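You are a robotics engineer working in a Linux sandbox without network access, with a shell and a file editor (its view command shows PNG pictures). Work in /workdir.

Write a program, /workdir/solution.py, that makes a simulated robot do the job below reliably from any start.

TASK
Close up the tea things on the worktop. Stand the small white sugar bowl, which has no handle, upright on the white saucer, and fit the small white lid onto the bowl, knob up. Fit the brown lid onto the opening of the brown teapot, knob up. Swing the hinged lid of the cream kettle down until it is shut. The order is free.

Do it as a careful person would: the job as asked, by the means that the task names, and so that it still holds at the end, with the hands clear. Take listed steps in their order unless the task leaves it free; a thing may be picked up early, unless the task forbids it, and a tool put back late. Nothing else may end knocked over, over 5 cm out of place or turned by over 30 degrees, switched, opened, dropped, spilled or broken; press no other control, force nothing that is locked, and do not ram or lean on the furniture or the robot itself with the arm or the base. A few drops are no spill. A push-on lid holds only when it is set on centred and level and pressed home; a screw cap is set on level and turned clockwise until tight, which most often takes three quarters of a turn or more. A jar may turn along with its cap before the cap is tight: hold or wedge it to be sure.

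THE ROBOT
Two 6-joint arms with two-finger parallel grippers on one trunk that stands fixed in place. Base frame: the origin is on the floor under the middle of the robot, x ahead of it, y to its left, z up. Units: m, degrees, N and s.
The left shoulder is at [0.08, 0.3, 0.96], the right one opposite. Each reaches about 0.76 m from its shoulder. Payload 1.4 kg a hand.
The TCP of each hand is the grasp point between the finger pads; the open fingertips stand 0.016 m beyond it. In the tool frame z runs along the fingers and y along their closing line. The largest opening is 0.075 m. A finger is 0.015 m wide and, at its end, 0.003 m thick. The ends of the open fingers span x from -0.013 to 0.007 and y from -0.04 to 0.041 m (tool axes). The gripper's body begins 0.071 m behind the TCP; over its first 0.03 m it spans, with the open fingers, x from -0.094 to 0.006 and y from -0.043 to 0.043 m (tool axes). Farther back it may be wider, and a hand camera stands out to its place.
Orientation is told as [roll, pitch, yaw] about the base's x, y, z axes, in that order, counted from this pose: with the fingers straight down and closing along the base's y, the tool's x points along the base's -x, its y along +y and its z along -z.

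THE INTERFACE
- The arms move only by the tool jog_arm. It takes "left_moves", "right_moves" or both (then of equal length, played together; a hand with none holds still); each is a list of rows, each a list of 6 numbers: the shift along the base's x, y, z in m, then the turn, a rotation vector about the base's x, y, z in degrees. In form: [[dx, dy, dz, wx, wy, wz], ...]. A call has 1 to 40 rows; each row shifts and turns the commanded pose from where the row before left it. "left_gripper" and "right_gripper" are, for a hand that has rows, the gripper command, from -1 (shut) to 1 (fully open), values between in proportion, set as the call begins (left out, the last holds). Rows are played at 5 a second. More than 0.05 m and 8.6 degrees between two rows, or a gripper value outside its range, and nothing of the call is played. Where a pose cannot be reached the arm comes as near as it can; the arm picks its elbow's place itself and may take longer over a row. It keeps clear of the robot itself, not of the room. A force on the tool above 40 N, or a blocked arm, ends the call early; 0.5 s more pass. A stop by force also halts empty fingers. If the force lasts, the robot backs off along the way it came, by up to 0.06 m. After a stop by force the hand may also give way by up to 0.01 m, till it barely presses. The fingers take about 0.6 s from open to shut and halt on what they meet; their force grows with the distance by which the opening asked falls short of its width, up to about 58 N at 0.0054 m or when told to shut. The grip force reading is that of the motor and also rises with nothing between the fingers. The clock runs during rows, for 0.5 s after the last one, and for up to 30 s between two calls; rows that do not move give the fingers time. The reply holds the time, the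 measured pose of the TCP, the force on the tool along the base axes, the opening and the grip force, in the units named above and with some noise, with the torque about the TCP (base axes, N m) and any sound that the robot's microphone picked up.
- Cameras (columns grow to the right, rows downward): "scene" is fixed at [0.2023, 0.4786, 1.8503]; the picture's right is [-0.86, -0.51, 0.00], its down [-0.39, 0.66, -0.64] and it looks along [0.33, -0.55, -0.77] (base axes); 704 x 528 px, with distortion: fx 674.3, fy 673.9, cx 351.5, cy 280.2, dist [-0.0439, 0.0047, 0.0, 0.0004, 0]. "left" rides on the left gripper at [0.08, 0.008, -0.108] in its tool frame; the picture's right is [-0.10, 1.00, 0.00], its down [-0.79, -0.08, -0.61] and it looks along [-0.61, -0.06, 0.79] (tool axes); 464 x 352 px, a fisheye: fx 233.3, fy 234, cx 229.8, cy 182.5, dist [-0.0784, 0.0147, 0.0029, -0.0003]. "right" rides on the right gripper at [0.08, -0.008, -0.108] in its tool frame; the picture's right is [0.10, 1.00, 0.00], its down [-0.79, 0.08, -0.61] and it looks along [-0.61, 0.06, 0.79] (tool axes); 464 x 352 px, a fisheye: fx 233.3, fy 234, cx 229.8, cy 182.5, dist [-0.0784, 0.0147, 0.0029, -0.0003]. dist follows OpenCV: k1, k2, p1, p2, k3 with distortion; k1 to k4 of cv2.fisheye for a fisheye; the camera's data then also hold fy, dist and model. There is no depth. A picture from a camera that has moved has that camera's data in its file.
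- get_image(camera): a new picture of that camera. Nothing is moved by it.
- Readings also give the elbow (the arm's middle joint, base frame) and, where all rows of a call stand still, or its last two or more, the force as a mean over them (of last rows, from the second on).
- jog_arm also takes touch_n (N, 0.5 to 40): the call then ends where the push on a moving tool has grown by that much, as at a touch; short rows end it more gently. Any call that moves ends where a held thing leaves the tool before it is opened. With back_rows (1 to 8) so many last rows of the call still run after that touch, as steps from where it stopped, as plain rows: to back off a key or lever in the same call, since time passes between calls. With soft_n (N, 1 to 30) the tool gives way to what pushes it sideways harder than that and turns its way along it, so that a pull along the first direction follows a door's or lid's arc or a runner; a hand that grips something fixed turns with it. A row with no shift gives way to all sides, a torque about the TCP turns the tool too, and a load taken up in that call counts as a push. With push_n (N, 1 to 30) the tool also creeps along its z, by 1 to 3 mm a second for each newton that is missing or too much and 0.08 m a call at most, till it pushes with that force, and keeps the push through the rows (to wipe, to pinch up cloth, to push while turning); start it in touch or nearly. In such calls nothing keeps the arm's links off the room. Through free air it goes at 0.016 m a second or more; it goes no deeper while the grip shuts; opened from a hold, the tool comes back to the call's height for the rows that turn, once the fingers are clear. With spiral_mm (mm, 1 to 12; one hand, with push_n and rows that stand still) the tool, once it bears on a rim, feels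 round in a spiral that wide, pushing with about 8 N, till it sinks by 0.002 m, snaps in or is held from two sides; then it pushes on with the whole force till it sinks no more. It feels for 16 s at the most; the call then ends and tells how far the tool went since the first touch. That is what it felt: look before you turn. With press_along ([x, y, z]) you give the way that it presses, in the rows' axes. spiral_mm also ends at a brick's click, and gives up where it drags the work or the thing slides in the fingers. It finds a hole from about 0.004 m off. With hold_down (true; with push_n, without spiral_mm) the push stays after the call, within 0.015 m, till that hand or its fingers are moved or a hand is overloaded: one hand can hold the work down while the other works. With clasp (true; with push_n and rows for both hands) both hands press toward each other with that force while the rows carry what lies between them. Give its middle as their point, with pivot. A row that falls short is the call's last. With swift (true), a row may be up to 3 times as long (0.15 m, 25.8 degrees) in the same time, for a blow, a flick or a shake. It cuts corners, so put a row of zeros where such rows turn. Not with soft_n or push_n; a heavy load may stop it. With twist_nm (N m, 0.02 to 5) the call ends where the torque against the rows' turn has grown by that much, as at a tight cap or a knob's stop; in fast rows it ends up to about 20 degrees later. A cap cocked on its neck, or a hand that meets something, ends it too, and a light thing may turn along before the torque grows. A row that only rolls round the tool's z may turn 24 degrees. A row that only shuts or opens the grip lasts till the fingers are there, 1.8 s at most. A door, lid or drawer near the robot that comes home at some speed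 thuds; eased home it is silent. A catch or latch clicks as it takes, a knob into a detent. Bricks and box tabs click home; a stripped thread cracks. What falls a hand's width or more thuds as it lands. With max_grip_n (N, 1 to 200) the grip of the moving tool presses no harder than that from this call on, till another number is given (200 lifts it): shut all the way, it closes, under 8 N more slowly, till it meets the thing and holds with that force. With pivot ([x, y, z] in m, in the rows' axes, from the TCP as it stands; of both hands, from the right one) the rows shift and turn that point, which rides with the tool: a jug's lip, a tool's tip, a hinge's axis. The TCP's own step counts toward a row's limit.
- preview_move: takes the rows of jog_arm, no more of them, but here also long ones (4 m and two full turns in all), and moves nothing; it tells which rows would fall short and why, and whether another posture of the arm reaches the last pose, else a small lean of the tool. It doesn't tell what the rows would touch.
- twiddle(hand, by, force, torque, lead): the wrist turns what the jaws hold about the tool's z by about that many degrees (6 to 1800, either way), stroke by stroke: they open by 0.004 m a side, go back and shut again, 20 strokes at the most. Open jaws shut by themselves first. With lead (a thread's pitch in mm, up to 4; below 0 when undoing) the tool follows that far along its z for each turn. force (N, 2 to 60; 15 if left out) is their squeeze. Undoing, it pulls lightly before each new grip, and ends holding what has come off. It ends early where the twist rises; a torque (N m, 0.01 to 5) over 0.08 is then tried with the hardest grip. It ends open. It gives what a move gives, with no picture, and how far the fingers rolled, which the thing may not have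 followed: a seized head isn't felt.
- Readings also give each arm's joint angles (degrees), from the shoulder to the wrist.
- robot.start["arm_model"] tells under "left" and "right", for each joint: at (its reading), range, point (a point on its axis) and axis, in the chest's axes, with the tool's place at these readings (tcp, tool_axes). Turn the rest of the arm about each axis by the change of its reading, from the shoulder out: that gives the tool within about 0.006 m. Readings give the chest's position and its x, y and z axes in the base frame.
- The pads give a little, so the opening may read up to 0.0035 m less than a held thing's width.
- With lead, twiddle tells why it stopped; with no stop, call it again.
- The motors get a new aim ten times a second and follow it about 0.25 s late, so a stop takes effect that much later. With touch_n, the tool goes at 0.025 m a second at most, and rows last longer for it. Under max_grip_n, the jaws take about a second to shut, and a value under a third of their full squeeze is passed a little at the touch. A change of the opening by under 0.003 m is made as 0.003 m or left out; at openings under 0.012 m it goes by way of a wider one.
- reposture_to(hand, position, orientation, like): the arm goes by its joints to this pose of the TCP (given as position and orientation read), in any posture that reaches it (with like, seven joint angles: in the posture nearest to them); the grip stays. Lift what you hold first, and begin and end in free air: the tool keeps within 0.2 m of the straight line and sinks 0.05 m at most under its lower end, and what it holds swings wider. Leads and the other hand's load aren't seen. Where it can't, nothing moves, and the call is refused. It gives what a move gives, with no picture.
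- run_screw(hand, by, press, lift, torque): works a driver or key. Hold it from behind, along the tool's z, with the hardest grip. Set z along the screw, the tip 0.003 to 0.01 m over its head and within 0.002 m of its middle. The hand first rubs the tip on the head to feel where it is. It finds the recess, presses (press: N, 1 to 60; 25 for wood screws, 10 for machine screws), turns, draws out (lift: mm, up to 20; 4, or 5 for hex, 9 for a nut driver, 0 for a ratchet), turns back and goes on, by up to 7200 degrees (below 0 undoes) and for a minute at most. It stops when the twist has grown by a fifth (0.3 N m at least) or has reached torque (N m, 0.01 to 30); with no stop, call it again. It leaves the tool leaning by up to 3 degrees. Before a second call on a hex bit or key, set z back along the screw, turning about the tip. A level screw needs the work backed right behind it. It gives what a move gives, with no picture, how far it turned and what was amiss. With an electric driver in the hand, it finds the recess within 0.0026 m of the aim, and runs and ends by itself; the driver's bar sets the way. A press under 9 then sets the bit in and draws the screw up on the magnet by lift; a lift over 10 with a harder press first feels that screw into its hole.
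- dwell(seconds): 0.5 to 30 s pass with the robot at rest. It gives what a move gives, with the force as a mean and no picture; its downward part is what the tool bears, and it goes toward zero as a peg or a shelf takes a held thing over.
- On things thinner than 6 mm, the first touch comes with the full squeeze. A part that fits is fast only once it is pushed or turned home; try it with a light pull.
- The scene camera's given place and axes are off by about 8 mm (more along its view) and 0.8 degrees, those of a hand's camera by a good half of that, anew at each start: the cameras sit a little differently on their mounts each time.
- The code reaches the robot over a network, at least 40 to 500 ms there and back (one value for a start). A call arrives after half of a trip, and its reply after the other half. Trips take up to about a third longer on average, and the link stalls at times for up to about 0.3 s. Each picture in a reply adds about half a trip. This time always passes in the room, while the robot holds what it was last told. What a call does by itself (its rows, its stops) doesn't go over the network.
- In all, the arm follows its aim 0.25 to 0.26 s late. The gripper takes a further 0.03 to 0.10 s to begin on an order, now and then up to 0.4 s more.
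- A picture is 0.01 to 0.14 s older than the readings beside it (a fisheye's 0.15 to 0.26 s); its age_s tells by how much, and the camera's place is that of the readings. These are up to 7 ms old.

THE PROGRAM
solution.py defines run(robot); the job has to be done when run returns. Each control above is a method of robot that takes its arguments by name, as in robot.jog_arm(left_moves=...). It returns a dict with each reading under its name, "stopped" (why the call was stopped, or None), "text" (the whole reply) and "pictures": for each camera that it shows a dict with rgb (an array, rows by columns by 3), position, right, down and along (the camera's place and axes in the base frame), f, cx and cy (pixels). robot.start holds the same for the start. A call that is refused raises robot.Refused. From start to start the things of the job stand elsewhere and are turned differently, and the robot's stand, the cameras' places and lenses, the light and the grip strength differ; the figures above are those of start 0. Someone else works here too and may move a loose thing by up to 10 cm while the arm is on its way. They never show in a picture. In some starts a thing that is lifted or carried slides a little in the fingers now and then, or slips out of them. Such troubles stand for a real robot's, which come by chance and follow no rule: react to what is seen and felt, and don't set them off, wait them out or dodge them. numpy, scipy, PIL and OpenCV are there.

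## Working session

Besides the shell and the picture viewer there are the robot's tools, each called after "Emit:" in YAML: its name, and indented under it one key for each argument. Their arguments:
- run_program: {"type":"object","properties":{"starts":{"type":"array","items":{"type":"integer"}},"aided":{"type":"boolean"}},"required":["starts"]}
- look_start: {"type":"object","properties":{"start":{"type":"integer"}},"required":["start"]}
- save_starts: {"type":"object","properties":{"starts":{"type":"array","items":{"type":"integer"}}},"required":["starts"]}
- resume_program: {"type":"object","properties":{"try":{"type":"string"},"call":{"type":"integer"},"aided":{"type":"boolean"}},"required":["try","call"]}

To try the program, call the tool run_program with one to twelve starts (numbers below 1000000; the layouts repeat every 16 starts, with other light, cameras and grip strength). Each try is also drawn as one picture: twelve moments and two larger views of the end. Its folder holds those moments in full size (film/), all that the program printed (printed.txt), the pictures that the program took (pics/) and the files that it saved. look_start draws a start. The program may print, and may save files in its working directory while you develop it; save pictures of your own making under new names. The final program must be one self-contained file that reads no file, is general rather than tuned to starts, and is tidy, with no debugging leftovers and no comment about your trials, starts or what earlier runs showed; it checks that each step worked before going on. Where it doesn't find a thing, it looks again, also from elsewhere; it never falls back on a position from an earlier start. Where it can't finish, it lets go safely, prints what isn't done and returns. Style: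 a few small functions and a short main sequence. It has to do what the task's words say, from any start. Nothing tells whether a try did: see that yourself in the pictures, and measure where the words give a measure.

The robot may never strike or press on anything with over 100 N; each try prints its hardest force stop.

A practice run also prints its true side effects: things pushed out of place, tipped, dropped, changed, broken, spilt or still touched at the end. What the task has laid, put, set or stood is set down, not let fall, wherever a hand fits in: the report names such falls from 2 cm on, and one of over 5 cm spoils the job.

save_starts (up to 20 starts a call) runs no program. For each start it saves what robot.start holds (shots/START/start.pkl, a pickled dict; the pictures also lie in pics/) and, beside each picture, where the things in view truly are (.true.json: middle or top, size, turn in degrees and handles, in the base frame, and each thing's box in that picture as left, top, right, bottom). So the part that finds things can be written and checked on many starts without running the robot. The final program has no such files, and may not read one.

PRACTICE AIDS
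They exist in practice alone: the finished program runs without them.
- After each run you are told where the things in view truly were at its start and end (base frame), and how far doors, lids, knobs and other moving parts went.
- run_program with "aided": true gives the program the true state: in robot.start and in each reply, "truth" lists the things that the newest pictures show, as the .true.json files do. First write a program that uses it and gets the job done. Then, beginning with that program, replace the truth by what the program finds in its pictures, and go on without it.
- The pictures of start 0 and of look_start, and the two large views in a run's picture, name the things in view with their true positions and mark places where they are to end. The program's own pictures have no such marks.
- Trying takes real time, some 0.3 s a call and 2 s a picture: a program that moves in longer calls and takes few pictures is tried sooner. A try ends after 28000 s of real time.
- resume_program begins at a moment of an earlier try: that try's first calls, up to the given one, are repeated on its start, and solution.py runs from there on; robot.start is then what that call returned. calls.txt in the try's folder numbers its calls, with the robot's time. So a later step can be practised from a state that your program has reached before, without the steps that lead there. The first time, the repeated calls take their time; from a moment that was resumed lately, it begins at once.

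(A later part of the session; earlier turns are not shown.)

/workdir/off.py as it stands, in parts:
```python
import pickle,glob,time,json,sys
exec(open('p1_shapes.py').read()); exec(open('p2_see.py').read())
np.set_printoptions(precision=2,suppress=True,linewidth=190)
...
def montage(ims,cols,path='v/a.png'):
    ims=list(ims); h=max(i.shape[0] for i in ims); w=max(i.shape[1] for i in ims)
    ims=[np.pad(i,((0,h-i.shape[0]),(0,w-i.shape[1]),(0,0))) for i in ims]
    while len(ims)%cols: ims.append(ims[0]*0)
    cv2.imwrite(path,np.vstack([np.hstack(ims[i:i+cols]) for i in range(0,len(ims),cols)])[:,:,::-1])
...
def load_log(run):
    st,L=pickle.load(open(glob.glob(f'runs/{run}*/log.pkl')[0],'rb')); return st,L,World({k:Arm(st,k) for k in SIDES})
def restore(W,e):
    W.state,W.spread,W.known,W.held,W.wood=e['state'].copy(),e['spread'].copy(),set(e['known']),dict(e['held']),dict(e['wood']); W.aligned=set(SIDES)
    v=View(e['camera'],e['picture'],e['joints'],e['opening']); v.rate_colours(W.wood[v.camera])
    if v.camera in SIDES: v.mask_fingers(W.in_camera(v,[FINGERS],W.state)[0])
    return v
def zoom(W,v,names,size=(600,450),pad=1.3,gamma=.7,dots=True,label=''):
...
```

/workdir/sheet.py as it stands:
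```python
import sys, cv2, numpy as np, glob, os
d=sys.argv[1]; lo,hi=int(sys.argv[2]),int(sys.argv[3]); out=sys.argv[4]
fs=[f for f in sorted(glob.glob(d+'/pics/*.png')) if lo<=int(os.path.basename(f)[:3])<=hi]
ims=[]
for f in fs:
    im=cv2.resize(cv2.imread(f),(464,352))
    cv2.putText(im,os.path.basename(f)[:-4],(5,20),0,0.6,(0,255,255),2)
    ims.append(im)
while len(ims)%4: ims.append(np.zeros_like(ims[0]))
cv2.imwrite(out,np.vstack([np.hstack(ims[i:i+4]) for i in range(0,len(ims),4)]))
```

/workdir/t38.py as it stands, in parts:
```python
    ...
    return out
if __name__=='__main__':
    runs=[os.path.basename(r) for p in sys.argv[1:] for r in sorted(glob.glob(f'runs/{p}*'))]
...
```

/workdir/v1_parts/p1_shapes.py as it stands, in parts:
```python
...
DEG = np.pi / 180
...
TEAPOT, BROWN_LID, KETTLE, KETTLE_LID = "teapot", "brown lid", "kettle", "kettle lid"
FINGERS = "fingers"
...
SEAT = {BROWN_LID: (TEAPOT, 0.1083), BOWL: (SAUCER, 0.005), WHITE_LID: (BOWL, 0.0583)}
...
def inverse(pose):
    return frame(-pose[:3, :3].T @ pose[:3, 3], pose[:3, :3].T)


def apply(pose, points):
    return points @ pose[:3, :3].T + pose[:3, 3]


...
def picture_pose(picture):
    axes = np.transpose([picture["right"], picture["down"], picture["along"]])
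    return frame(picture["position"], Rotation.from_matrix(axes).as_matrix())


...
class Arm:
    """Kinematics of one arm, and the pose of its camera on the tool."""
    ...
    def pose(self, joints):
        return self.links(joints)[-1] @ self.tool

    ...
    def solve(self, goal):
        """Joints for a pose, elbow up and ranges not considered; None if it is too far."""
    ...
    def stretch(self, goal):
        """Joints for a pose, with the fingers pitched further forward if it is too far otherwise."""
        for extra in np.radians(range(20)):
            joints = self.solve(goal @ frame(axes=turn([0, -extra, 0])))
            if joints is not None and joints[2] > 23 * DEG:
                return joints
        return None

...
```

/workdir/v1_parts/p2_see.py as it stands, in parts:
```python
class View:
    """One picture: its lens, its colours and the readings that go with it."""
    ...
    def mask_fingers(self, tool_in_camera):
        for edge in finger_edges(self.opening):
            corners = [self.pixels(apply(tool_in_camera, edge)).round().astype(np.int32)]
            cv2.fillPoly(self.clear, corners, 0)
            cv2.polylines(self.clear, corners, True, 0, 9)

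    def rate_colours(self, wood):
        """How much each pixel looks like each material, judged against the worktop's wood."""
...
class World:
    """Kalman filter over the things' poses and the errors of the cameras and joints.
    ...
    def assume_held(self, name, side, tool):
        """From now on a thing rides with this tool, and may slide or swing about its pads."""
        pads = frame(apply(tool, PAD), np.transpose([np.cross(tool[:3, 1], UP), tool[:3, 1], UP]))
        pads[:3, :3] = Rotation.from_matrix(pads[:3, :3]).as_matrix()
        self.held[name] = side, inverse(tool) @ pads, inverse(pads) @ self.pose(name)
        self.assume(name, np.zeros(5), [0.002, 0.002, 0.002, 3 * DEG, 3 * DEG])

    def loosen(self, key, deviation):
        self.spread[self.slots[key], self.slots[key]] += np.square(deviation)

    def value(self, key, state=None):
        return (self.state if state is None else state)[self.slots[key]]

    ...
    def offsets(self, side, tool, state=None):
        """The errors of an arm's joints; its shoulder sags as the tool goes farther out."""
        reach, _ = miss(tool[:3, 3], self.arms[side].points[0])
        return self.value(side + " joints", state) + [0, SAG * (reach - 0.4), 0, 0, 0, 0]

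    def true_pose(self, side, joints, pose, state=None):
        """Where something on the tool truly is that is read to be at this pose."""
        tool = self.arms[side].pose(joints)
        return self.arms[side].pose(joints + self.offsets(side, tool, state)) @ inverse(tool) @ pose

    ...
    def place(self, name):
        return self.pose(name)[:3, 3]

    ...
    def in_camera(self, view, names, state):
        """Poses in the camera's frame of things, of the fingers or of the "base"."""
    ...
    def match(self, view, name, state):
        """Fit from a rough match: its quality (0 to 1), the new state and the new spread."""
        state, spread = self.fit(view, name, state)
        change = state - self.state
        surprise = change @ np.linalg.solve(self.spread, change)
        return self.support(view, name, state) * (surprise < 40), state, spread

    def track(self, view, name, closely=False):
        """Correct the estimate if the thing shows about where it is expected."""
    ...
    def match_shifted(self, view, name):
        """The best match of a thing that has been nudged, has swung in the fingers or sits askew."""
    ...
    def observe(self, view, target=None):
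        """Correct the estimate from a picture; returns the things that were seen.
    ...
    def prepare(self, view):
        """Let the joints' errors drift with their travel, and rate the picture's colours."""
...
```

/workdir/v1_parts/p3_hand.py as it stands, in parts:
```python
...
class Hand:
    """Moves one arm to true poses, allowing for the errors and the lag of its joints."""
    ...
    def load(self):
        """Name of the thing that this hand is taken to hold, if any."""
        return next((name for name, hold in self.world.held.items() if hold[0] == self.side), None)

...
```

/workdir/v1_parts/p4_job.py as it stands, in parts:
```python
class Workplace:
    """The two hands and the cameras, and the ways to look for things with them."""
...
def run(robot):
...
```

```bash
cd /workdir && cat runs/033_start1023/pics/130_right.json; echo; python - <<'EOF'
import json,glob,os,numpy as np
for f in sorted(glob.glob('runs/033_start1023/pics/*_right.json')):
    n=int(os.path.basename(f)[:3])
    if 86<=n<=250:
        d=json.load(open(f)); a=np.array(d['along']); 
        # camera looks 37.6 deg further forward than the fingers
        print(n, np.round(np.array(d['position'])*1000), 'pitch %.1f'%(np.degrees(np.arctan2(np.hypot(a[0],a[1]),-a[2]))-37.6), 'yaw %.1f'%np.degrees(np.arctan2(a[1],a[0])))
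EOF
python sheet.py runs/033_start1023 90 117 v/a.png
```

```text
{"position": [0.5099, -0.205, 1.0063], "right": [-0.2793, 0.9529, -0.1186], "down": [-0.4707, -0.0282, 0.8818], "along": [0.8369, 0.3021, 0.4564], "f": 233.3, "cx": 229.8, "cy": 182.5, "fy": 234.0, "dist": [-0.0784, 0.0147, 0.0029, -0.0003], "model": "fisheye", "age_s": 0.237}
86 [ 199. -279. 1152.] pitch 30.5 yaw 19.2
90 [ 205. -307.  995.] pitch 56.1 yaw 7.9
94 [ 234. -307.  976.] pitch 57.6 yaw 7.3
97 [ 233. -308.  960.] pitch 56.7 yaw 7.1
100 [ 233. -308.  946.] pitch 56.7 yaw 7.2
104 [ 233. -308.  939.] pitch 56.7 yaw 7.4
107 [ 233. -309.  939.] pitch 56.7 yaw 7.4
111 [ 231. -307. 1032.] pitch 78.3 yaw 8.3
114 [ 512. -206. 1041.] pitch 79.9 yaw 20.3
117 [ 512. -206. 1042.] pitch 79.9 yaw 20.3
120 [ 510. -204. 1030.] pitch 78.3 yaw 20.3
123 [ 507. -205. 1025.] pitch 77.6 yaw 20.3
127 [ 506. -205. 1014.] pitch 77.4 yaw 19.8
130 [ 510. -205. 1006.] pitch 79.6 yaw 19.8
133 [ 511. -206. 1005.] pitch 79.9 yaw 19.9
137 [ 512. -206. 1004.] pitch 79.5 yaw 20.2
140 [ 510. -205. 1028.] pitch 77.0 yaw 20.1
143 [ 510. -205. 1039.] pitch 76.4 yaw 20.1
146 [ 509. -207. 1037.] pitch 76.1 yaw 20.0
149 [ 509. -207. 1037.] pitch 76.1 yaw 20.0
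152 [ 496. -210. 1071.] pitch 62.8 yaw 19.7
156 [ 500. -209. 1066.] pitch 62.1 yaw 19.6
159 [ 502. -209. 1057.] pitch 61.9 yaw 19.5
162 [ 502. -208. 1054.] pitch 62.2 yaw 19.5
165 [ 509. -206. 1037.] pitch 64.0 yaw 19.7
169 [ 508. -206. 1033.] pitch 64.0 yaw 19.8
172 [ 492. -216. 1058.] pitch 54.3 yaw 21.4
177 [ 462. -225. 1072.] pitch 51.7 yaw 21.7
180 [ 440. -230. 1086.] pitch 51.4 yaw 21.7
191 [ 207. -276. 1150.] pitch 30.5 yaw 20.1
196 [ 209. -277. 1150.] pitch 30.9 yaw 19.6
200 [ 475. -214. 1108.] pitch 55.6 yaw 19.9
203 [ 494. -210. 1091.] pitch 54.9 yaw 19.8
207 [ 498. -208. 1072.] pitch 54.3 yaw 19.6
210 [ 496. -209. 1070.] pitch 54.0 yaw 19.4
213 [ 494. -210. 1070.] pitch 54.4 yaw 19.2
216 [ 493. -210. 1066.] pitch 54.9 yaw 19.3
219 [ 494. -210. 1057.] pitch 54.9 yaw 19.2
223 [ 494. -210. 1056.] pitch 55.3 yaw 19.3
226 [ 490. -210. 1059.] pitch 66.0 yaw 18.1
229 [ 495. -208. 1069.] pitch 67.7 yaw 18.2
231 [ 496. -208. 1069.] pitch 67.8 yaw 18.2
234 [ 496. -205. 1054.] pitch 65.5 yaw 17.5
237 [ 496. -205. 1043.] pitch 65.3 yaw 17.9
241 [ 499. -204. 1026.] pitch 66.9 yaw 18.2
245 [ 469. -210. 1028.] pitch 65.9 yaw 18.2
248 [ 443. -216. 1037.] pitch 65.5 yaw 17.8
```

View /workdir/v/a.png

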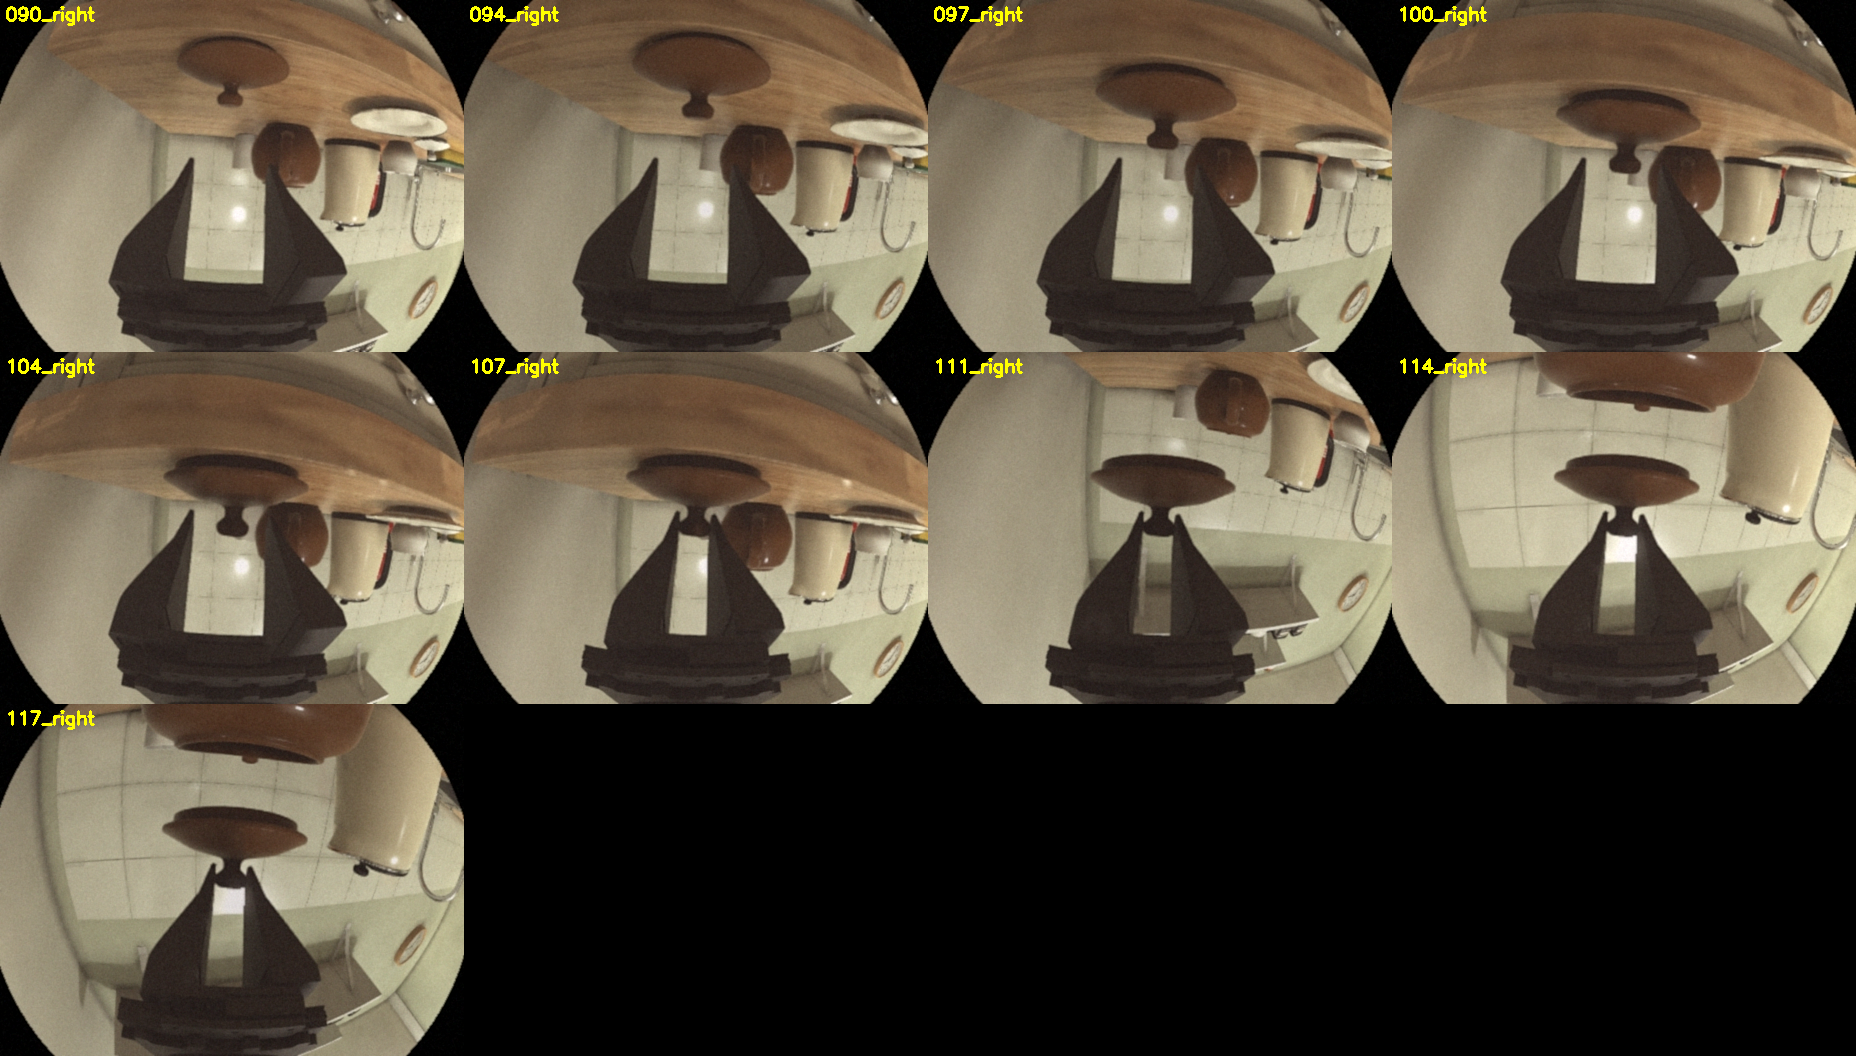

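```bash
cd /workdir; python - <<'EOF'
import glob,re,numpy as np
for f in sorted(glob.glob('runs/0[2-3]*/trace.txt')):
    if int(f[5:8])<21: continue
    best={}
    for l in open(f):
        m=re.match(r'\s+held (\w+ \w+) to seat \[(.*?)\] tilt \[(.*?)\](?: TRUE \[(.*?)\] (\S+))? inhand \[(.*?)\] \[(.*?)\]',l)
        if m:
            sw=np.array(m[7].split(),float); sl=np.array(m[6].split(),float); t=np.hypot(*np.array(m[3].split(),float))
            if np.abs(sw).max()>5 and np.abs(sw).max()>best.get(m[1],(0,))[0]: best[m[1]]=(np.abs(sw).max(),sw,sl,round(t,1),m[5])
    for n,b in best.items(): print(f[5:-10],n,'swing',b[1],'slide',b[2],'est tilt',b[3],'true tilt',b[4])
EOF
```

```text
021_start0 brown lid swing [ 0.7 -6. ] slide [-1.  -0.8 -2. ] est tilt 6.0 true tilt 0
021_start5 sugar bowl swing [-5.5  0.4] slide [-1.9  1.5 -0.7] est tilt 5.6 true tilt 6
022_start2 sugar bowl swing [ 6.4 -0.6] slide [-4.1 -1.3 -0.9] est tilt 6.0 true tilt 7
022_start4 brown lid swing [ 1.5 15.5] slide [14.3  1.7 -0.7] est tilt 1.3 true tilt 5
022_start6 brown lid swing [ 0.2 -7.1] slide [-2.   0.3 -1.1] est tilt 2.5 true tilt 2
023_start10 sugar bowl swing [6.3 0.8] slide [-3.8 -0.4 -0.6] est tilt 6.1 true tilt 7
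023_start11 sugar bowl swing [5.6 1.2] slide [-2.  -0.9 -1.2] est tilt 5.7 true tilt 6
023_start4 sugar bowl swing [ 5.5 -0.2] slide [-3.8 -0.4 -1.4] est tilt 5.4 true tilt 6
023_start8 sugar bowl swing [ 5.2 -0.7] slide [ 0.2 -2.1 -0.6] est tilt 5.2 true tilt 5
023_start9 sugar bowl swing [6.7 1.4] slide [-4.  -1.7 -1. ] est tilt 0.3 true tilt 0
024_start12 sugar bowl swing [ 3.  -7.5] slide [-1.  -2.3 -2.9] est tilt 1.1 true tilt 1
024_start14 sugar bowl swing [-5.8 -0.2] slide [-1.2  0.9 -1.6] est tilt 0.3 true tilt 0
024_start15 sugar bowl swing [ 7.2 -0.9] slide [-1.3  0.7 -0.9] est tilt 1.3 true tilt 1
024_start9 sugar bowl swing [-6.6  2.1] slide [-2.7  0.7 -1.3] est tilt 6.9 true tilt 7
026_start16 brown lid swing [ 0.8 -6.1] slide [-1.4 -0.6 -1.8] est tilt 6.3 true tilt 0
026_start16 sugar bowl swing [ 5.3 -1.3] slide [-4.7 -0.9  0.2] est tilt 0.6 true tilt 1
026_start20 sugar bowl swing [6.  0.2] slide [-3.4  0.5 -1.2] est tilt 0.4 true tilt 0
026_start21 sugar bowl swing [-5.1  0.1] slide [-0.9  1.8 -1.2] est tilt 0.2 true tilt 0
026_start25 sugar bowl swing [5.5 0.3] slide [-2.3 -1.7 -1. ] est tilt 1.0 true tilt 1
026_start31 sugar bowl swing [ 6.  -0.2] slide [-4.9 -1.8 -0.8] est tilt 6.1 true tilt 6
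027_start18 sugar bowl swing [6.1 1.4] slide [-5.2 -1.5 -0.1] est tilt 6.1 true tilt 6
027_start22 sugar bowl swing [ 5.1 -0. ] slide [-3.  -1.2 -0.4] est tilt 0.4 true tilt 0
027_start37 sugar bowl swing [-5.5  1.1] slide [-5.7  2.4 -1.8] est tilt 5.6 true tilt 6
028_start22 sugar bowl swing [5.4 0.3] slide [-1.7 -0.6 -0.9] est tilt 5.3 true tilt 6
028_start37 brown lid swing [-1.   8.7] slide [ 5.6  0.6 -1.9] est tilt 0.1 true tilt 0
028_start37 sugar bowl swing [-5.7 -0.2] slide [-1.2  0.9 -1.4] est tilt 0.3 true tilt 0
029_start24 sugar bowl swing [ 5.8 -0.6] slide [ 0.7 -1.9 -0.6] est tilt 5.8 true tilt 6
029_start26 sugar bowl swing [6.6 0.3] slide [-2.5 -1.2 -1.1] est tilt 6.4 true tilt 7
```

```bash
cd /workdir && cat > t39.py <<'EOF'
exec(open('off.py').read())
import os
st,L,W=load_log('034_start1023'); restore(W,L[14])
d='runs/033_start1023/pics/'
def view(n,opening):
    p=json.load(open(f'{d}{n:03d}_right.json')); p['rgb']=cv2.imread(f'{d}{n:03d}_right.png')[:,:,::-1].copy()
    arm=W.arms['right']; tool=picture_pose(p)@inverse(arm.mount); return View('right',p,arm.solve(tool),opening),tool
ims=[]
for n in (86,90,94,97,100,104,107,111,114,117,120,123,127,130,133,137,140,143,146,149,152,156,159,162,165,169,172):
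    v,tool=view(n,.075 if n<90 else .045 if n<107 else .0183)
    if n==107: W.assume_held(BROWN_LID,'right',W.true_pose('right',v.joints,tool))
    W.prepare(v); seen=W.observe(v,BROWN_LID if n<107 else TEAPOT if n>114 else None)
    print(n,{k[:3]:np.round([x if x is not None else -1 for x in q],2).tolist() for k,q in W.notes.items() if k in (BROWN_LID,TEAPOT)},W.value(BROWN_LID)[:3]*1000,W.value(BROWN_LID)[3:]/DEG,'pot',W.place(TEAPOT)[:2]*1000)
    if n in (104,107,111,114): ims.append(zoom(W,v,[BROWN_LID],label=str(n)))
montage(ims,2)
EOF
python t39.py
```

```text
86 {'tea': [0.77, 0.88, -1.0], 'bro': [0.67, 0.84, -1.0]} [ 387.49 -292.61  910.  ] [0.03 0.01] pot [ 660.48 -156.66]
90 {'tea': [0.76, 0.94, -1.0], 'bro': [0.73, 0.84, -1.0]} [ 379.   -296.66  910.07] [0.06 0.02] pot [ 653.62 -163.44]
94 {'tea': [0.78, 0.94, -1.0], 'bro': [0.72, 0.81, -1.0]} [ 378.53 -296.78  910.1 ] [0.09 0.01] pot [ 653.3  -163.72]
97 {'tea': [0.79, 0.95, -1.0], 'bro': [0.67, 0.84, -1.0]} [ 378.37 -296.94  910.12] [ 0.1  -0.02] pot [ 653.22 -163.89]
100 {'tea': [0.8, 0.96, -1.0], 'bro': [0.61, 0.77, -1.0]} [ 377.9  -296.92  910.16] [ 0.1  -0.03] pot [ 652.92 -163.98]
104 {'tea': [0.76, 0.94, -1.0], 'bro': [0.57, 0.77, -1.0]} [ 377.64 -296.82  910.18] [ 0.1  -0.05] pot [ 652.79 -164.02]
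107 {'tea': [0.69, 0.93, -1.0], 'bro': [0.69, 0.85, -1.0]} [-0.56 -1.12  0.32] [ 0.02 -0.67] pot [ 652.78 -164.02]
111 {'tea': [0.81, 0.94, -1.0], 'bro': [0.65, 0.89, -1.0]} [-0.54 -1.05  0.43] [ 0.08 -0.76] pot [ 651.88 -164.92]
114 {'tea': [0.72, 0.84, -1.0], 'bro': [0.6, 0.88, -1.0]} [-0.58 -1.15  0.37] [ 0.03 -0.6 ] pot [ 650.79 -165.8 ]
117 {'tea': [0.61, 0.83, -1.0], 'bro': [0.62, 0.9, -1.0]} [-0.63 -1.15  0.37] [ 0.06 -0.65] pot [ 650.53 -166.05]
120 {'tea': [0.78, 0.78, -1.0], 'bro': [0.6, 0.89, -1.0]} [-0.72 -1.16  0.37] [ 0.03 -0.52] pot [ 650.69 -165.92]
123 {'tea': [0.56, 0.8, -1.0], 'bro': [0.6, 0.9, -1.0]} [-0.76 -1.16  0.38] [ 0.03 -0.63] pot [ 650.48 -166.08]
127 {'tea': [0.52, 0.76, -1.0], 'bro': [0.52, 0.91, -1.0]} [-0.83 -1.19  0.36] [ 0.05 -0.69] pot [ 650.39 -166.25]
130 {'tea': [0.48, 0.74, 0.55], 'bro': [0.48, 0.84, -1.0]} [-0.79 -1.05  0.3 ] [-0.07  0.52] pot [ 650.33 -166.43]
133 {'tea': [0.48, 0.76, -1.0], 'bro': [0.52, 0.8, -1.0]} [-0.75 -1.09  0.24] [0.1  0.93] pot [ 650.27 -166.55]
137 {'tea': [0.44, 0.72, 0.47], 'bro': [0.5, 0.78, -1.0]} [-0.68 -1.09  0.26] [0.19 2.49] pot [ 650.24 -166.64]
140 {'tea': [0.81, 0.81, -1.0], 'bro': [0.6, 0.84, -1.0]} [-0.5  -1.05  0.27] [0.14 2.57] pot [ 650.29 -166.79]
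143 {'tea': [0.63, 0.86, -1.0], 'bro': [0.61, 0.82, -1.0]} [-0.45 -1.03  0.24] [0.14 2.66] pot [ 650.08 -166.8 ]
146 {'tea': [0.73, 0.8, -1.0], 'bro': [0.64, 0.82, -1.0]} [-0.34 -1.03  0.24] [0.14 2.6 ] pot [ 649.92 -166.96]
149 {'tea': [0.71, 0.82, -1.0], 'bro': [0.65, 0.83, -1.0]} [-0.3  -1.04  0.23] [0.21 2.58] pot [ 649.75 -167.08]
152 {'tea': [0.67, 0.83, -1.0], 'bro': [0.58, 0.85, -1.0]} [-0.36 -1.06  0.2 ] [0.14 2.66] pot [ 649.51 -167.1 ]
156 {'tea': [0.69, 0.82, -1.0], 'bro': [0.62, 0.85, -1.0]} [-0.36 -1.06  0.24] [0.13 2.51] pot [ 649.43 -167.13]
159 {'tea': [0.61, 0.8, -1.0], 'bro': [0.6, 0.84, -1.0]} [-0.46 -1.02  0.24] [0.06 2.43] pot [ 649.5  -166.99]
162 {'tea': [0.6, 0.78, -1.0], 'bro': [0.62, 0.86, -1.0]} [-0.54 -1.05  0.22] [0.08 2.58] pot [ 649.5  -166.92]
165 {'tea': [0.63, 0.68, 0.68], 'bro': [0.52, 0.84, -1.0]} [-0.66 -1.1   0.24] [0.21 3.52] pot [ 649.5  -166.99]
169 {'tea': [0.57, 0.51, 0.4], 'bro': [0.47, 0.84, -1.0]} [-0.73 -1.17  0.28] [0.1  3.71] pot [ 649.6  -167.09]
172 {'tea': [0.44, 0.31, 0.62], 'bro': [0.51, 0.83, -1.0]} [-0.56 -1.09  0.25] [0.28 3.76] pot [ 633.06 -171.51]
```

```bash
cd /workdir && cat > rerun.py <<'EOF'
# rerun.py RUNDIR STARTLOG [last picture] : the job's own code on the saved pictures of an unaided try
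import sys,os,glob,json,pickle
src=os.environ.get('SRC','.')
for p in ('p1_shapes','p2_see','p3_hand','p4_job'): exec(open(f'{src}/{p}.py').read())
np.set_printoptions(precision=1,suppress=True,linewidth=190)
d=sys.argv[1]; st=pickle.load(open(sys.argv[2],'rb')); st=st[0] if isinstance(st,tuple) else st
last=int(sys.argv[3]) if len(sys.argv)>3 else 10**6
files=[f for f in sorted(glob.glob(d+'/pics/*.png')) if not os.path.basename(f).startswith('000')]
def nxt(cam):
    f=files.pop(0); n=int(os.path.basename(f)[:3])
    if n>last: raise SystemExit
    assert cam in f,(cam,f)
    p=json.load(open(f[:-3]+'json')); p['rgb']=cv2.imread(f)[:,:,::-1].copy(); p['n']=n; return p
def setread(h,tool):
    r=h.reading=dict(h.reading); q=h.arm.solve(tool); a=np.array(r[h.side+'_joint angles'],float); a[Arm.JOINTS]=np.degrees(q)
    e=Rotation.from_matrix(tool[:3,:3]@np.diag([-1.,1,-1])).as_euler('xyz',degrees=True)
    r.update({h.side+'_joint angles':a,h.side+'_position':tool[:3,3],h.side+'_orientation':e})
def _view(h):
    p=nxt(h.side); setread(h,picture_pose(p)@inverse(h.arm.mount)); return View(h.side,p,h.joints,h.opening)
def _move(h,goals,step,lag=None):
    q=h.arm.stretch(goals[-1]); h.goal,h.offsets=h.arm.pose(q),h.world.offsets(h.side,goals[-1]); setread(h,h.arm.pose(q-h.offsets))
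def _grip(h,o): h.reading=dict(h.reading); h.reading[h.side+'_gripper_width']=o or float(os.environ.get('W0',.0183))
def _press(h,*a): h.heard_click=True
Hand.view,Hand.move,Hand.grip,Hand.press_down=_view,_move,_grip,_press
class R:
    start=st; Refused=KeyError
    def get_image(self,camera): return {'pictures':{camera:nxt(camera)}}
_look=Workplace.look
def look(self,hand=None,target=None):
    W=self.world; before=W.state.copy(),W.spread.copy(); v=_look(self,hand,target)
    print(v.picture['n'],v.camera[0],*[f"{n[:3] if n != KETTLE_LID else 'kl'}{'+' if n in v.seen else '-'}{x[0] * 100:.0f},{x[1] * 100:.0f}" + (f">{x[2] * 100:.0f}" if x[2] is not None else '') for n, x in W.notes.items() if x and x[0]],*[(W.value(n)[:3]*1000,W.value(n)[3:]/DEG) for n in W.held], 'SAG'*W.sagged)
    return v
Workplace.look=look
run(R())
EOF
python rerun.py runs/033_start1023 runs/034_start1023/log.pkl 180
```

```text
4 s 
8 l sau+93,97 sug+66,82 whi+87,89 tea+74,85 bro+91,87 ket+52,75>75 
13 r sau+83,98 sug+63,82 whi+88,84 tea+77,85 bro+68,80 ket+33,83 
19 l sau+96,97 sug+83,92 tea+76,90 bro+74,78 ket+53,76 
24 r sug+69,82 whi+88,86 tea+73,73>76 ket+56,80 
31 l tea+75,85 ket+65,75 kl+71,84 
35 l tea+72,86 ket+43,72>69 kl+58,78 
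46 l tea+49,84 ket+32,52>64 kl+64,81 
50 l tea+28,52>52 ket+29,53>0 kl+62,70 
53 l tea+34,63>64 ket+32,58>57 kl+52,79 
57 l tea+30,62>64 ket+35,64>68 kl+41,94 
73 s sau+94,96 sug+83,94 whi+85,89 tea+72,81 bro+83,83 ket+67,85 kl+76,79 
76 l sau+95,97 sug+69,82 whi+89,88 tea+34,54>56 bro+90,85 ket+53,77 kl+74,89 
81 r sau+94,91 sug+61,84 whi+89,87 tea+75,89 bro+60,76 ket+42,74>53 
86 r sau+95,95 sug+62,86 whi+89,84 tea+77,88 bro+67,85 ket+42,76 
90 r sau+75,84 sug+42,75>75 whi+72,92 tea+76,94 bro+73,84 ket+55,83 kl+25,85 
94 r sau+70,75 sug+40,89 whi+67,88 tea+77,94 bro+72,81 ket+57,82 kl+28,83 
97 r sau+59,71>69 sug+49,85 whi+47,76 tea+78,95 bro+67,84 ket+56,83 kl+26,86 
100 r sau+54,82 sug+39,81 whi+62,75 tea+80,96 bro+62,76 ket+59,87 kl+24,84 
104 r sau+48,84 sug+57,79 whi+65,78 tea+76,94 bro+57,77 ket+61,88 kl+21,79 
107 r sau+47,84 sug+59,83 whi+64,80 tea+69,94 bro+69,85 ket+59,85 kl+24,86 (array([-0.6, -0.8,  0.3]), array([ 0. , -0.7])) 
111 r sau+56,85 sug+45,85 tea+80,94 bro+65,89 ket+60,84 kl+28,89 (array([-0.6, -0.7,  0.4]), array([ 0.1, -0.8])) 
114 r tea+72,84 bro+60,88 ket+38,71>69 kl+35,92 (array([-0.6, -0.8,  0.4]), array([ 0. , -0.6])) 
117 r tea+61,84 bro+62,90 ket+38,72>74 kl+40,92 (array([-0.6, -0.8,  0.4]), array([ 0.1, -0.6])) 
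120 r tea+78,78 bro+60,89 ket+38,70>60 kl+36,91 (array([-0.7, -0.8,  0.4]), array([ 0. , -0.5])) 
123 r tea+56,80 bro+60,90 ket+36,70>67 kl+31,95 (array([-0.8, -0.8,  0.4]), array([ 0. , -0.6])) 
127 r tea+52,76 bro+52,91 ket+35,72>72 kl+28,94 (array([-0.8, -0.8,  0.3]), array([ 0. , -0.7])) 
130 r tea+47,74>55 bro+48,84 ket+32,75 kl+24,89 (array([-0.8, -0.7,  0.3]), array([-0.1,  0.5])) 
133 r tea+48,76 bro+52,80 ket+32,75>57 kl+28,90 (array([-0.8, -0.7,  0.2]), array([0.1, 0.9])) 
137 r tea+44,72>46 bro+50,79 ket+31,76 kl+25,90 (array([-0.7, -0.7,  0.2]), array([0.2, 2.4])) 
140 r tea+81,81 bro+60,84 ket+35,70>70 kl+34,96 (array([-0.6, -0.7,  0.3]), array([0.1, 2.5])) 
143 r tea+63,85 bro+61,82 ket+40,70>69 kl+35,94 (array([-0.5, -0.7,  0.2]), array([0.1, 2.7])) 
146 r tea+73,79 bro+64,82 ket+40,73>72 kl+38,94 (array([-0.4, -0.7,  0.2]), array([0.1, 2.7])) 
149 r tea+71,82 bro+65,83 ket+39,71>70 kl+37,94 (array([-0.4, -0.7,  0.2]), array([0.2, 2.6])) 
152 r tea+67,82 bro+58,85 ket+46,78 kl+40,88 (array([-0.4, -0.7,  0.2]), array([0.1, 2.7])) 
156 r tea+69,82 bro+61,85 ket+44,80 kl+45,87 (array([-0.4, -0.7,  0.2]), array([0.1, 2.6])) 
159 r tea+61,80 bro+60,84 ket+42,77 kl+43,89 (array([-0.5, -0.7,  0.2]), array([0. , 2.5])) 
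Setback in put_on: the hand does not get to its goal
162 r sug-23,32>0 tea+60,73>72 ket+42,78 kl+46,91 
165 r tea+63,65>66 ket+39,77 kl+38,96 Traceback (most recent call last):
  File "/workdir/rerun.py", line 34, in <module>
    run(R())
    ~~~^^^^^
  File "<string>", line 382, in run
  File "<string>", line 55, in attempt
  File "<string>", line 26, in survey
  File "/workdir/rerun.py", line 30, in look
    W=self.world; before=W.state.copy(),W.spread.copy(); v=_look(self,hand,target)
                                                           ~~~~~^^^^^^^^^^^^^^^^^^
  File "<string>", line 16, in look
  File "/workdir/rerun.py", line 27, in get_image
    def get_image(self,camera): return {'pictures':{camera:nxt(camera)}}
                                                           ~~~^^^^^^^^
  File "/workdir/rerun.py", line 12, in nxt
    assert cam in f,(cam,f)
           ^^^^^^^^
AssertionError: ('scene', 'runs/033_start1023/pics/169_right.png')
```

```bash
cd /workdir && cat > t40.py <<'EOF'
import sys
sys.argv=['x','runs/033_start1023','runs/034_start1023/log.pkl','111']
src=open('rerun.py').read().replace('run(R())','')
exec(src)
import copy
_obs=World.observe; keep={}
def obs(self,view,target=None):
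    if view.picture['n'] in (107,111): keep[view.picture['n']]=(copy.deepcopy(self),view)
    return _obs(self,view,target)
World.observe=obs
_ha=holding_at
def holding_at(hand,place):
    P=_ha(hand,place); print('goal',P[:3,3]*1000,'pitch',np.degrees(np.arccos(-P[2,2]))); return P
try: run(R())
except SystemExit: pass
World.observe=_obs
pickle.dump({n:(W.__dict__|{'arms':None},v.picture,v.joints) for n,(W,v) in keep.items()},open('k1023.pkl','wb'))
W0,v=keep[107]
_m=World.match
def m(self,view,name,state):
    r=_m(self,view,name,state); print('  from',self.value(name,state)[:3]*1000,self.value(name,state)[3:]/DEG,'to',self.value(name,r[1])[:3]*1000,self.value(name,r[1])[3:]/DEG,'q %.2f'%r[0]); return r
World.match=m; W=copy.deepcopy(W0); W.match_shifted(v,BROWN_LID); World.match=_m
rng=np.random.default_rng(0)
for k in range(40):
    W=copy.deepcopy(W0); W.state=W.state+rng.multivariate_normal(0*W.state,W.spread)*.3
    W.observe(v); print(np.round([x or 0 for x in W.notes[BROWN_LID]],2)*100,(W.value(BROWN_LID)[4]/DEG).round(),end=' | ')
EOF
python t40.py | tail -14
```

```text
94 r sau+70,75 sug+40,89 whi+67,88 tea+77,94 bro+72,81 ket+57,82 kl+28,83 
97 r sau+59,71>69 sug+49,85 whi+47,76 tea+78,95 bro+67,84 ket+56,83 kl+26,86 
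100 r sau+54,82 sug+39,81 whi+62,75 tea+80,96 bro+62,76 ket+59,87 kl+24,84 
104 r sau+48,84 sug+57,79 whi+65,78 tea+76,94 bro+57,77 ket+61,88 kl+21,79 
107 r sau+47,84 sug+59,83 whi+64,80 tea+69,94 bro+69,85 ket+59,85 kl+24,86 (array([-0.6, -0.8,  0.3]), array([ 0. , -0.7])) 
goal [ 370.5 -297.1 1091.7] pitch 57.31746412804312
111 r sau+56,85 sug+45,85 tea+80,94 bro+65,89 ket+60,84 kl+28,89 (array([-0.6, -0.7,  0.4]), array([ 0.1, -0.8])) 
goal [ 646.2 -165.  1091.6] pitch 57.21096570598865
  from [ 9.   1.3 -7.2] [ 1.5 13.2] to [10.4  1.6 -4.6] [1.  3.7] q 0.64
  from [ 4.6  0.1 -1.2] [ 0.2 -3.8] to [-0.1 -0.7  0.2] [-0.  -0.6] q 0.82
  from [ 4.6  1.3 -3. ] [1.3 3.1] to [ 6.7  1.2 -2.2] [1.3 1. ] q 0.70
  from [ 8.9  1.4 -1.7] [  1.8 -14.6] to [ 7.9  0.2 -0.8] [  0.6 -13.4] q 0.49
  from [ 4.4  0.  -5.1] [-0.1 10.2] to [ 6.1  0.2 -2.6] [0.3 1.8] q 0.66
[70. 54. 67.] 1.0 | [68. 84.  0.] -0.0 | [69. 56. 70.] 1.0 | [71. 51. 71.] 1.0 | [65. 82.  0.] -1.0 | [68. 85.  0.] -1.0 | [71. 84.  0.] -1.0 | [67. 61. 71.] 1.0 | [72. 47. 71.] 1.0 | [69. 85.  0.] -1.0 | [71. 83.  0.] -0.0 | [71. 81.  0.] -0.0 | [69. 54. 68.] 1.0 | [67. 86.  0.] -1.0 | [67. 85.  0.] -1.0 | [66. 60. 66.] -4.0 | [69. 85.  0.] -1.0 | [70. 82.  0.] -1.0 | [71. 84.  0.] -1.0 | [68. 85.  0.] -1.0 | [65. 83.  0.] -1.0 | [70. 87.  0.] -1.0 | [66. 65. 68.] -3.0 | [70. 85.  0.] -1.0 | [69. 57. 69.] 1.0 | [70. 86.  0.] -1.0 | [68. 85.  0.] -1.0 | [66. 58. 81.] -1.0 | [69. 86.  0.] -1.0 | [69. 85.  0.] -1.0 | [68. 85.  0.] -1.0 | [70. 84.  0.] -1.0 | [67. 83.  0.] -1.0 | [70. 85.  0.] -1.0 | [67. 85.  0.] -1.0 | [69. 84.  0.] -1.0 | [71. 48. 71.] 1.0 | [66. 85.  0.] -1.0 | [68. 84.  0.] -1.0 | [69. 84.  0.] -1.0 | 
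```

```bash
cd /workdir && nproc && cat > t41.py <<'EOF'
# Monte Carlo: first look after a grip (and later held looks) with a slightly disturbed estimate
import sys,os,copy
src=sys.argv[1]; mode=sys.argv[2]; N=int(sys.argv[3])
exec(open('off.py').read().replace("open('p1_","open(src+'/p1_").replace("open('p2_","open(src+'/p2_"))
from multiprocessing import Pool
def job(run):
    st,L,W=load_log(run); out=[]; rng=np.random.default_rng(1)
    for i,e in enumerate(L):
        for n,h in e['held'].items():
            if h[0]!=e['camera'] or n not in e['seen']: continue
            first=n not in L[i-1]['held']
            if first!=(mode=='first'): continue
            v=restore(W,e); ref=W.pose(n); mid=np.array([0,0,.01]); sl=W.slots[n]
            cam=W.in_camera(v,[n],W.state)[0]
            for k in range(N):
                W.state,W.spread=e['state0'].copy(),e['spread0'].copy()
                W.state+=rng.multivariate_normal(0*W.state,W.spread)*(.3 if k else 0)
                W.loosen(n,[5e-4]*3+[DEG]*2); ok=W.track(v,n,True); P=W.in_camera(v,[n],W.state)[0]
                d=np.linalg.norm(apply(P,mid)-apply(cam,mid))*1000; t=np.degrees(np.arccos(min(1,P[:3,2]@cam[:3,2])))
                out.append((run,i,n,ok,d,t,[round(float(x or 0),2) for x in W.note]))
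    return out
if __name__=='__main__':
    runs=[r.split('/')[1] for r in sorted(glob.glob('runs/0*/log.pkl')) if int(r[5:8])>=24]
    with Pool(os.cpu_count()) as p: R=sum(p.map(job,runs,1),[])
    for n in SEAT:
        A=[r for r in R if r[2]==n]; bad=[r for r in A if r[4]>3 or r[5]>5]
        print(n,len(A),'bad',len(bad),'tilt>9:',sum(r[5]>9 for r in A),'unseen',sum(not r[3] for r in A))
        import collections
        for key,c in collections.Counter((r[0],r[1]) for r in bad).most_common(8):
            w=max((r for r in bad if r[:2]==key),key=lambda r:r[5]); print('   ',key,c,'d %.1f tilt %.1f'%w[4:6],w[6])
EOF
time OMP_NUM_THREADS=1 python t41.py v1_parts first 20
```

```text
2
brown lid 720 bad 72 tilt>9: 0 unseen 13
    ('026_start16', 18) 17 d 0.7 tilt 6.5 [0.65, 0.6, 0.7]
    ('031_start19', 40) 15 d 2.6 tilt 5.5 [0.49, 0.54, 0.64]
    ('028_start37', 43) 10 d 3.0 tilt 8.3 [0.33, 0.5, 0.58]
    ('024_start15', 26) 4 d 2.0 tilt 6.4 [0.67, 0.57, 0.63]
    ('029_start26', 39) 4 d 5.1 tilt 7.6 [0.39, 0.45, 0.64]
    ('028_start37', 24) 3 d 1.6 tilt 7.2 [0.54, 0.61, 0.65]
    ('024_start12', 21) 2 d 3.0 tilt 6.2 [0.6, 0.6, 0.56]
    ('024_start13', 21) 2 d 3.0 tilt 7.7 [0.52, 0.62, 0.62]
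sugar bowl 640 bad 3 tilt>9: 1 unseen 0
    ('026_start16', 44) 2 d 6.4 tilt 15.7 [0.49, 0.47, 0.63]
    ('028_start37', 65) 1 d 4.0 tilt 1.4 [0.5, 0.56, 0.63]
white lid 780 bad 0 tilt>9: 0 unseen 0
real	2m49.674s
user	5m31.080s
sys	0m1.707s
```

```bash
cd /workdir && cat > t42.py <<'EOF'
# start from a wrong tilt after picture 107 and see whether later pictures put it right
import sys,copy
src=sys.argv[1]
exec(open('off.py').read().replace("open('p1_","open(src+'/p1_").replace("open('p2_","open(src+'/p2_"))
st,L,W0=load_log('034_start1023'); K=pickle.load(open('k1023.pkl','rb')); d='runs/033_start1023/pics/'
def view(W,n):
    p=json.load(open(f'{d}{n:03d}_right.json')); p['rgb']=cv2.imread(f'{d}{n:03d}_right.png')[:,:,::-1].copy()
    arm=W.arms['right']; return View('right',p,arm.solve(picture_pose(p)@inverse(arm.mount)),.0183)
for start in ([.008,0,-.001,0,-14*DEG],[.008,0,-.001,0,-21*DEG],[.012,0,-.001,0,21*DEG],[0,0,0,0,21*DEG],[-.008,0,0,0,-21*DEG],[.0104,.0016,-.0046,DEG,3.7*DEG]):
    W=copy.deepcopy(W0); W.__dict__.update({k:copy.deepcopy(x) for k,x in K[107][0].items() if k!='arms'})
    W.state[W.slots[BROWN_LID]]=start; v=view(W,107); W.prepare(v); q,W.state,W.spread=W.match(v,BROWN_LID,W.state)
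    print('107 q%.2f'%q,W.value(BROWN_LID)[[0,2]]*1000,(W.value(BROWN_LID)[4]/DEG).round(),end=' || ')
    for n in (111,114,117,120,123,127):
        v=view(W,n); W.prepare(v); W.observe(v,TEAPOT if n>114 else None)
        print(n,[int(100*(x or 0)) for x in W.notes[BROWN_LID][1:]],(W.value(BROWN_LID)[0]*1000).round(),(W.value(BROWN_LID)[4]/DEG).round(),end=' | ')
    print()
EOF
python t42.py v1_parts
```

```text
107 q0.51 [ 7.8  -0.74] -13.0 || 111 [41, 67] 8.0 2.0 | 114 [64, 63] 8.0 2.0 | 117 [65, 67] 7.0 2.0 | 120 [68, 68] 7.0 2.0 | 123 [64, 65] 8.0 2.0 | 127 [64, 62] 7.0 2.0 | 
107 q0.49 [ 7.59 -0.72] -15.0 || 111 [41, 61] 7.0 -0.0 | 114 [63, 76] 0.0 -0.0 | 117 [85, 0] -0.0 -0.0 | 120 [87, 0] -0.0 -0.0 | 123 [89, 0] -1.0 -1.0 | 127 [90, 0] -1.0 -1.0 | 
107 q0.52 [12.32  0.17] 17.0 || 111 [43, 63] 10.0 2.0 | 114 [65, 65] 9.0 2.0 | 117 [66, 67] 9.0 2.0 | 120 [67, 68] 9.0 2.0 | 123 [68, 68] 9.0 2.0 | 127 [64, 63] 9.0 2.0 | 
107 q0.46 [ 1.74 -1.19] 22.0 || 111 [39, 68] 2.0 -2.0 | 114 [63, 65] 1.0 -1.0 | 117 [73, 67] 0.0 -0.0 | 120 [81, 0] -0.0 -0.0 | 123 [85, 0] -1.0 -0.0 | 127 [88, 0] -1.0 -1.0 | 
107 q0.28 [-7.71  0.06] -20.0 || 111 [0, 86] -0.0 -1.0 | 114 [86, 0] -0.0 -1.0 | 117 [88, 0] -1.0 -1.0 | 120 [88, 0] -1.0 -0.0 | 123 [90, 0] -1.0 -1.0 | 127 [90, 0] -1.0 -1.0 | 
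107 q0.63 [ 9.95 -3.76] 2.0 || 111 [67, 66] 10.0 2.0 | 114 [63, 65] 10.0 2.0 | 117 [67, 67] 9.0 2.0 | 120 [67, 68] 9.0 2.0 | 123 [67, 68] 9.0 2.0 | 127 [63, 63] 9.0 2.0 | 
```

```bash
cd /workdir && cat > t43.py <<'EOF'
import sys,copy,collections
src=sys.argv[1]; N=int(sys.argv[2])
exec(open('off.py').read().replace("open('p1_","open(src+'/p1_").replace("open('p2_","open(src+'/p2_"))
from multiprocessing import Pool
st,L,W0=load_log('034_start1023'); K=pickle.load(open('k1023.pkl','rb')); d='runs/033_start1023/pics/'
def view(W,n):
    p=json.load(open(f'{d}{n:03d}_right.json')); p['rgb']=cv2.imread(f'{d}{n:03d}_right.png')[:,:,::-1].copy()
    arm=W.arms['right']; return View('right',p,arm.solve(picture_pose(p)@inverse(arm.mount)),.0183)
def job(k):
    rng=np.random.default_rng(k)
    W=copy.deepcopy(W0); W.__dict__.update({k:copy.deepcopy(x) for k,x in K[107][0].items() if k!='arms'})
    dx=rng.multivariate_normal(0*W.state,W.spread)*rng.choice([.05,.15,.3]); W.state=W.state+dx; out=[]
    for n in (107,111,114,117,120,123):
        v=view(W,n)
        if n>107: W.prepare(v)
        else: v.rate_colours(W.wood['right']); v.mask_fingers(W.in_camera(v,[FINGERS],W.state)[0])
        W.observe(v,TEAPOT if n>114 else None); x=W.value(BROWN_LID)
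        out.append((int(100*max(y or 0 for y in W.notes[BROWN_LID][1:])),round(x[0]*1000),round(x[4]/DEG)))
        if abs(x[0])<.003 and abs(x[4])<4*DEG: break
    return out
if __name__=='__main__':
    with Pool(2) as p: R=p.map(job,range(N))
    print('right at once',sum(len(r)==1 for r in R),'of',N,' still wrong at 123:',sum(len(r)==6 and abs(r[-1][1])>=3 for r in R))
    for r in sorted(R,key=lambda r:-max(abs(x[2]) for x in r))[:12]: print(r)
EOF
time OMP_NUM_THREADS=1 python t43.py v1_parts 200
```

```text
right at once 170 of 200  still wrong at 123: 11
[(67, 15, 22), (66, 14, 22), (64, 14, 22), (66, 14, 22), (65, 14, 22), (66, 14, 22)]
[(67, 0, -5), (89, 0, -1)]
[(67, -2, -4), (87, -1, -1)]
[(68, -1, -4)]
[(67, 0, -4), (89, 0, -1)]
[(68, -2, -4)]
[(68, 6, 2), (64, 6, 1), (64, 6, 1), (66, 6, 0), (64, 6, 1), (66, 6, 0)]
[(78, 0, -2)]
[(76, 0, -2)]
[(82, -1, -2)]
[(68, 6, 2), (65, 6, 1), (64, 6, 1), (68, 6, 0), (64, 6, 0), (66, 6, 0)]
[(67, 5, 1), (65, 5, 0), (65, 5, 0), (67, 5, 0), (65, 5, 0), (67, 5, 0)]
real	1m25.833s
user	2m31.947s
sys	0m0.487s
```

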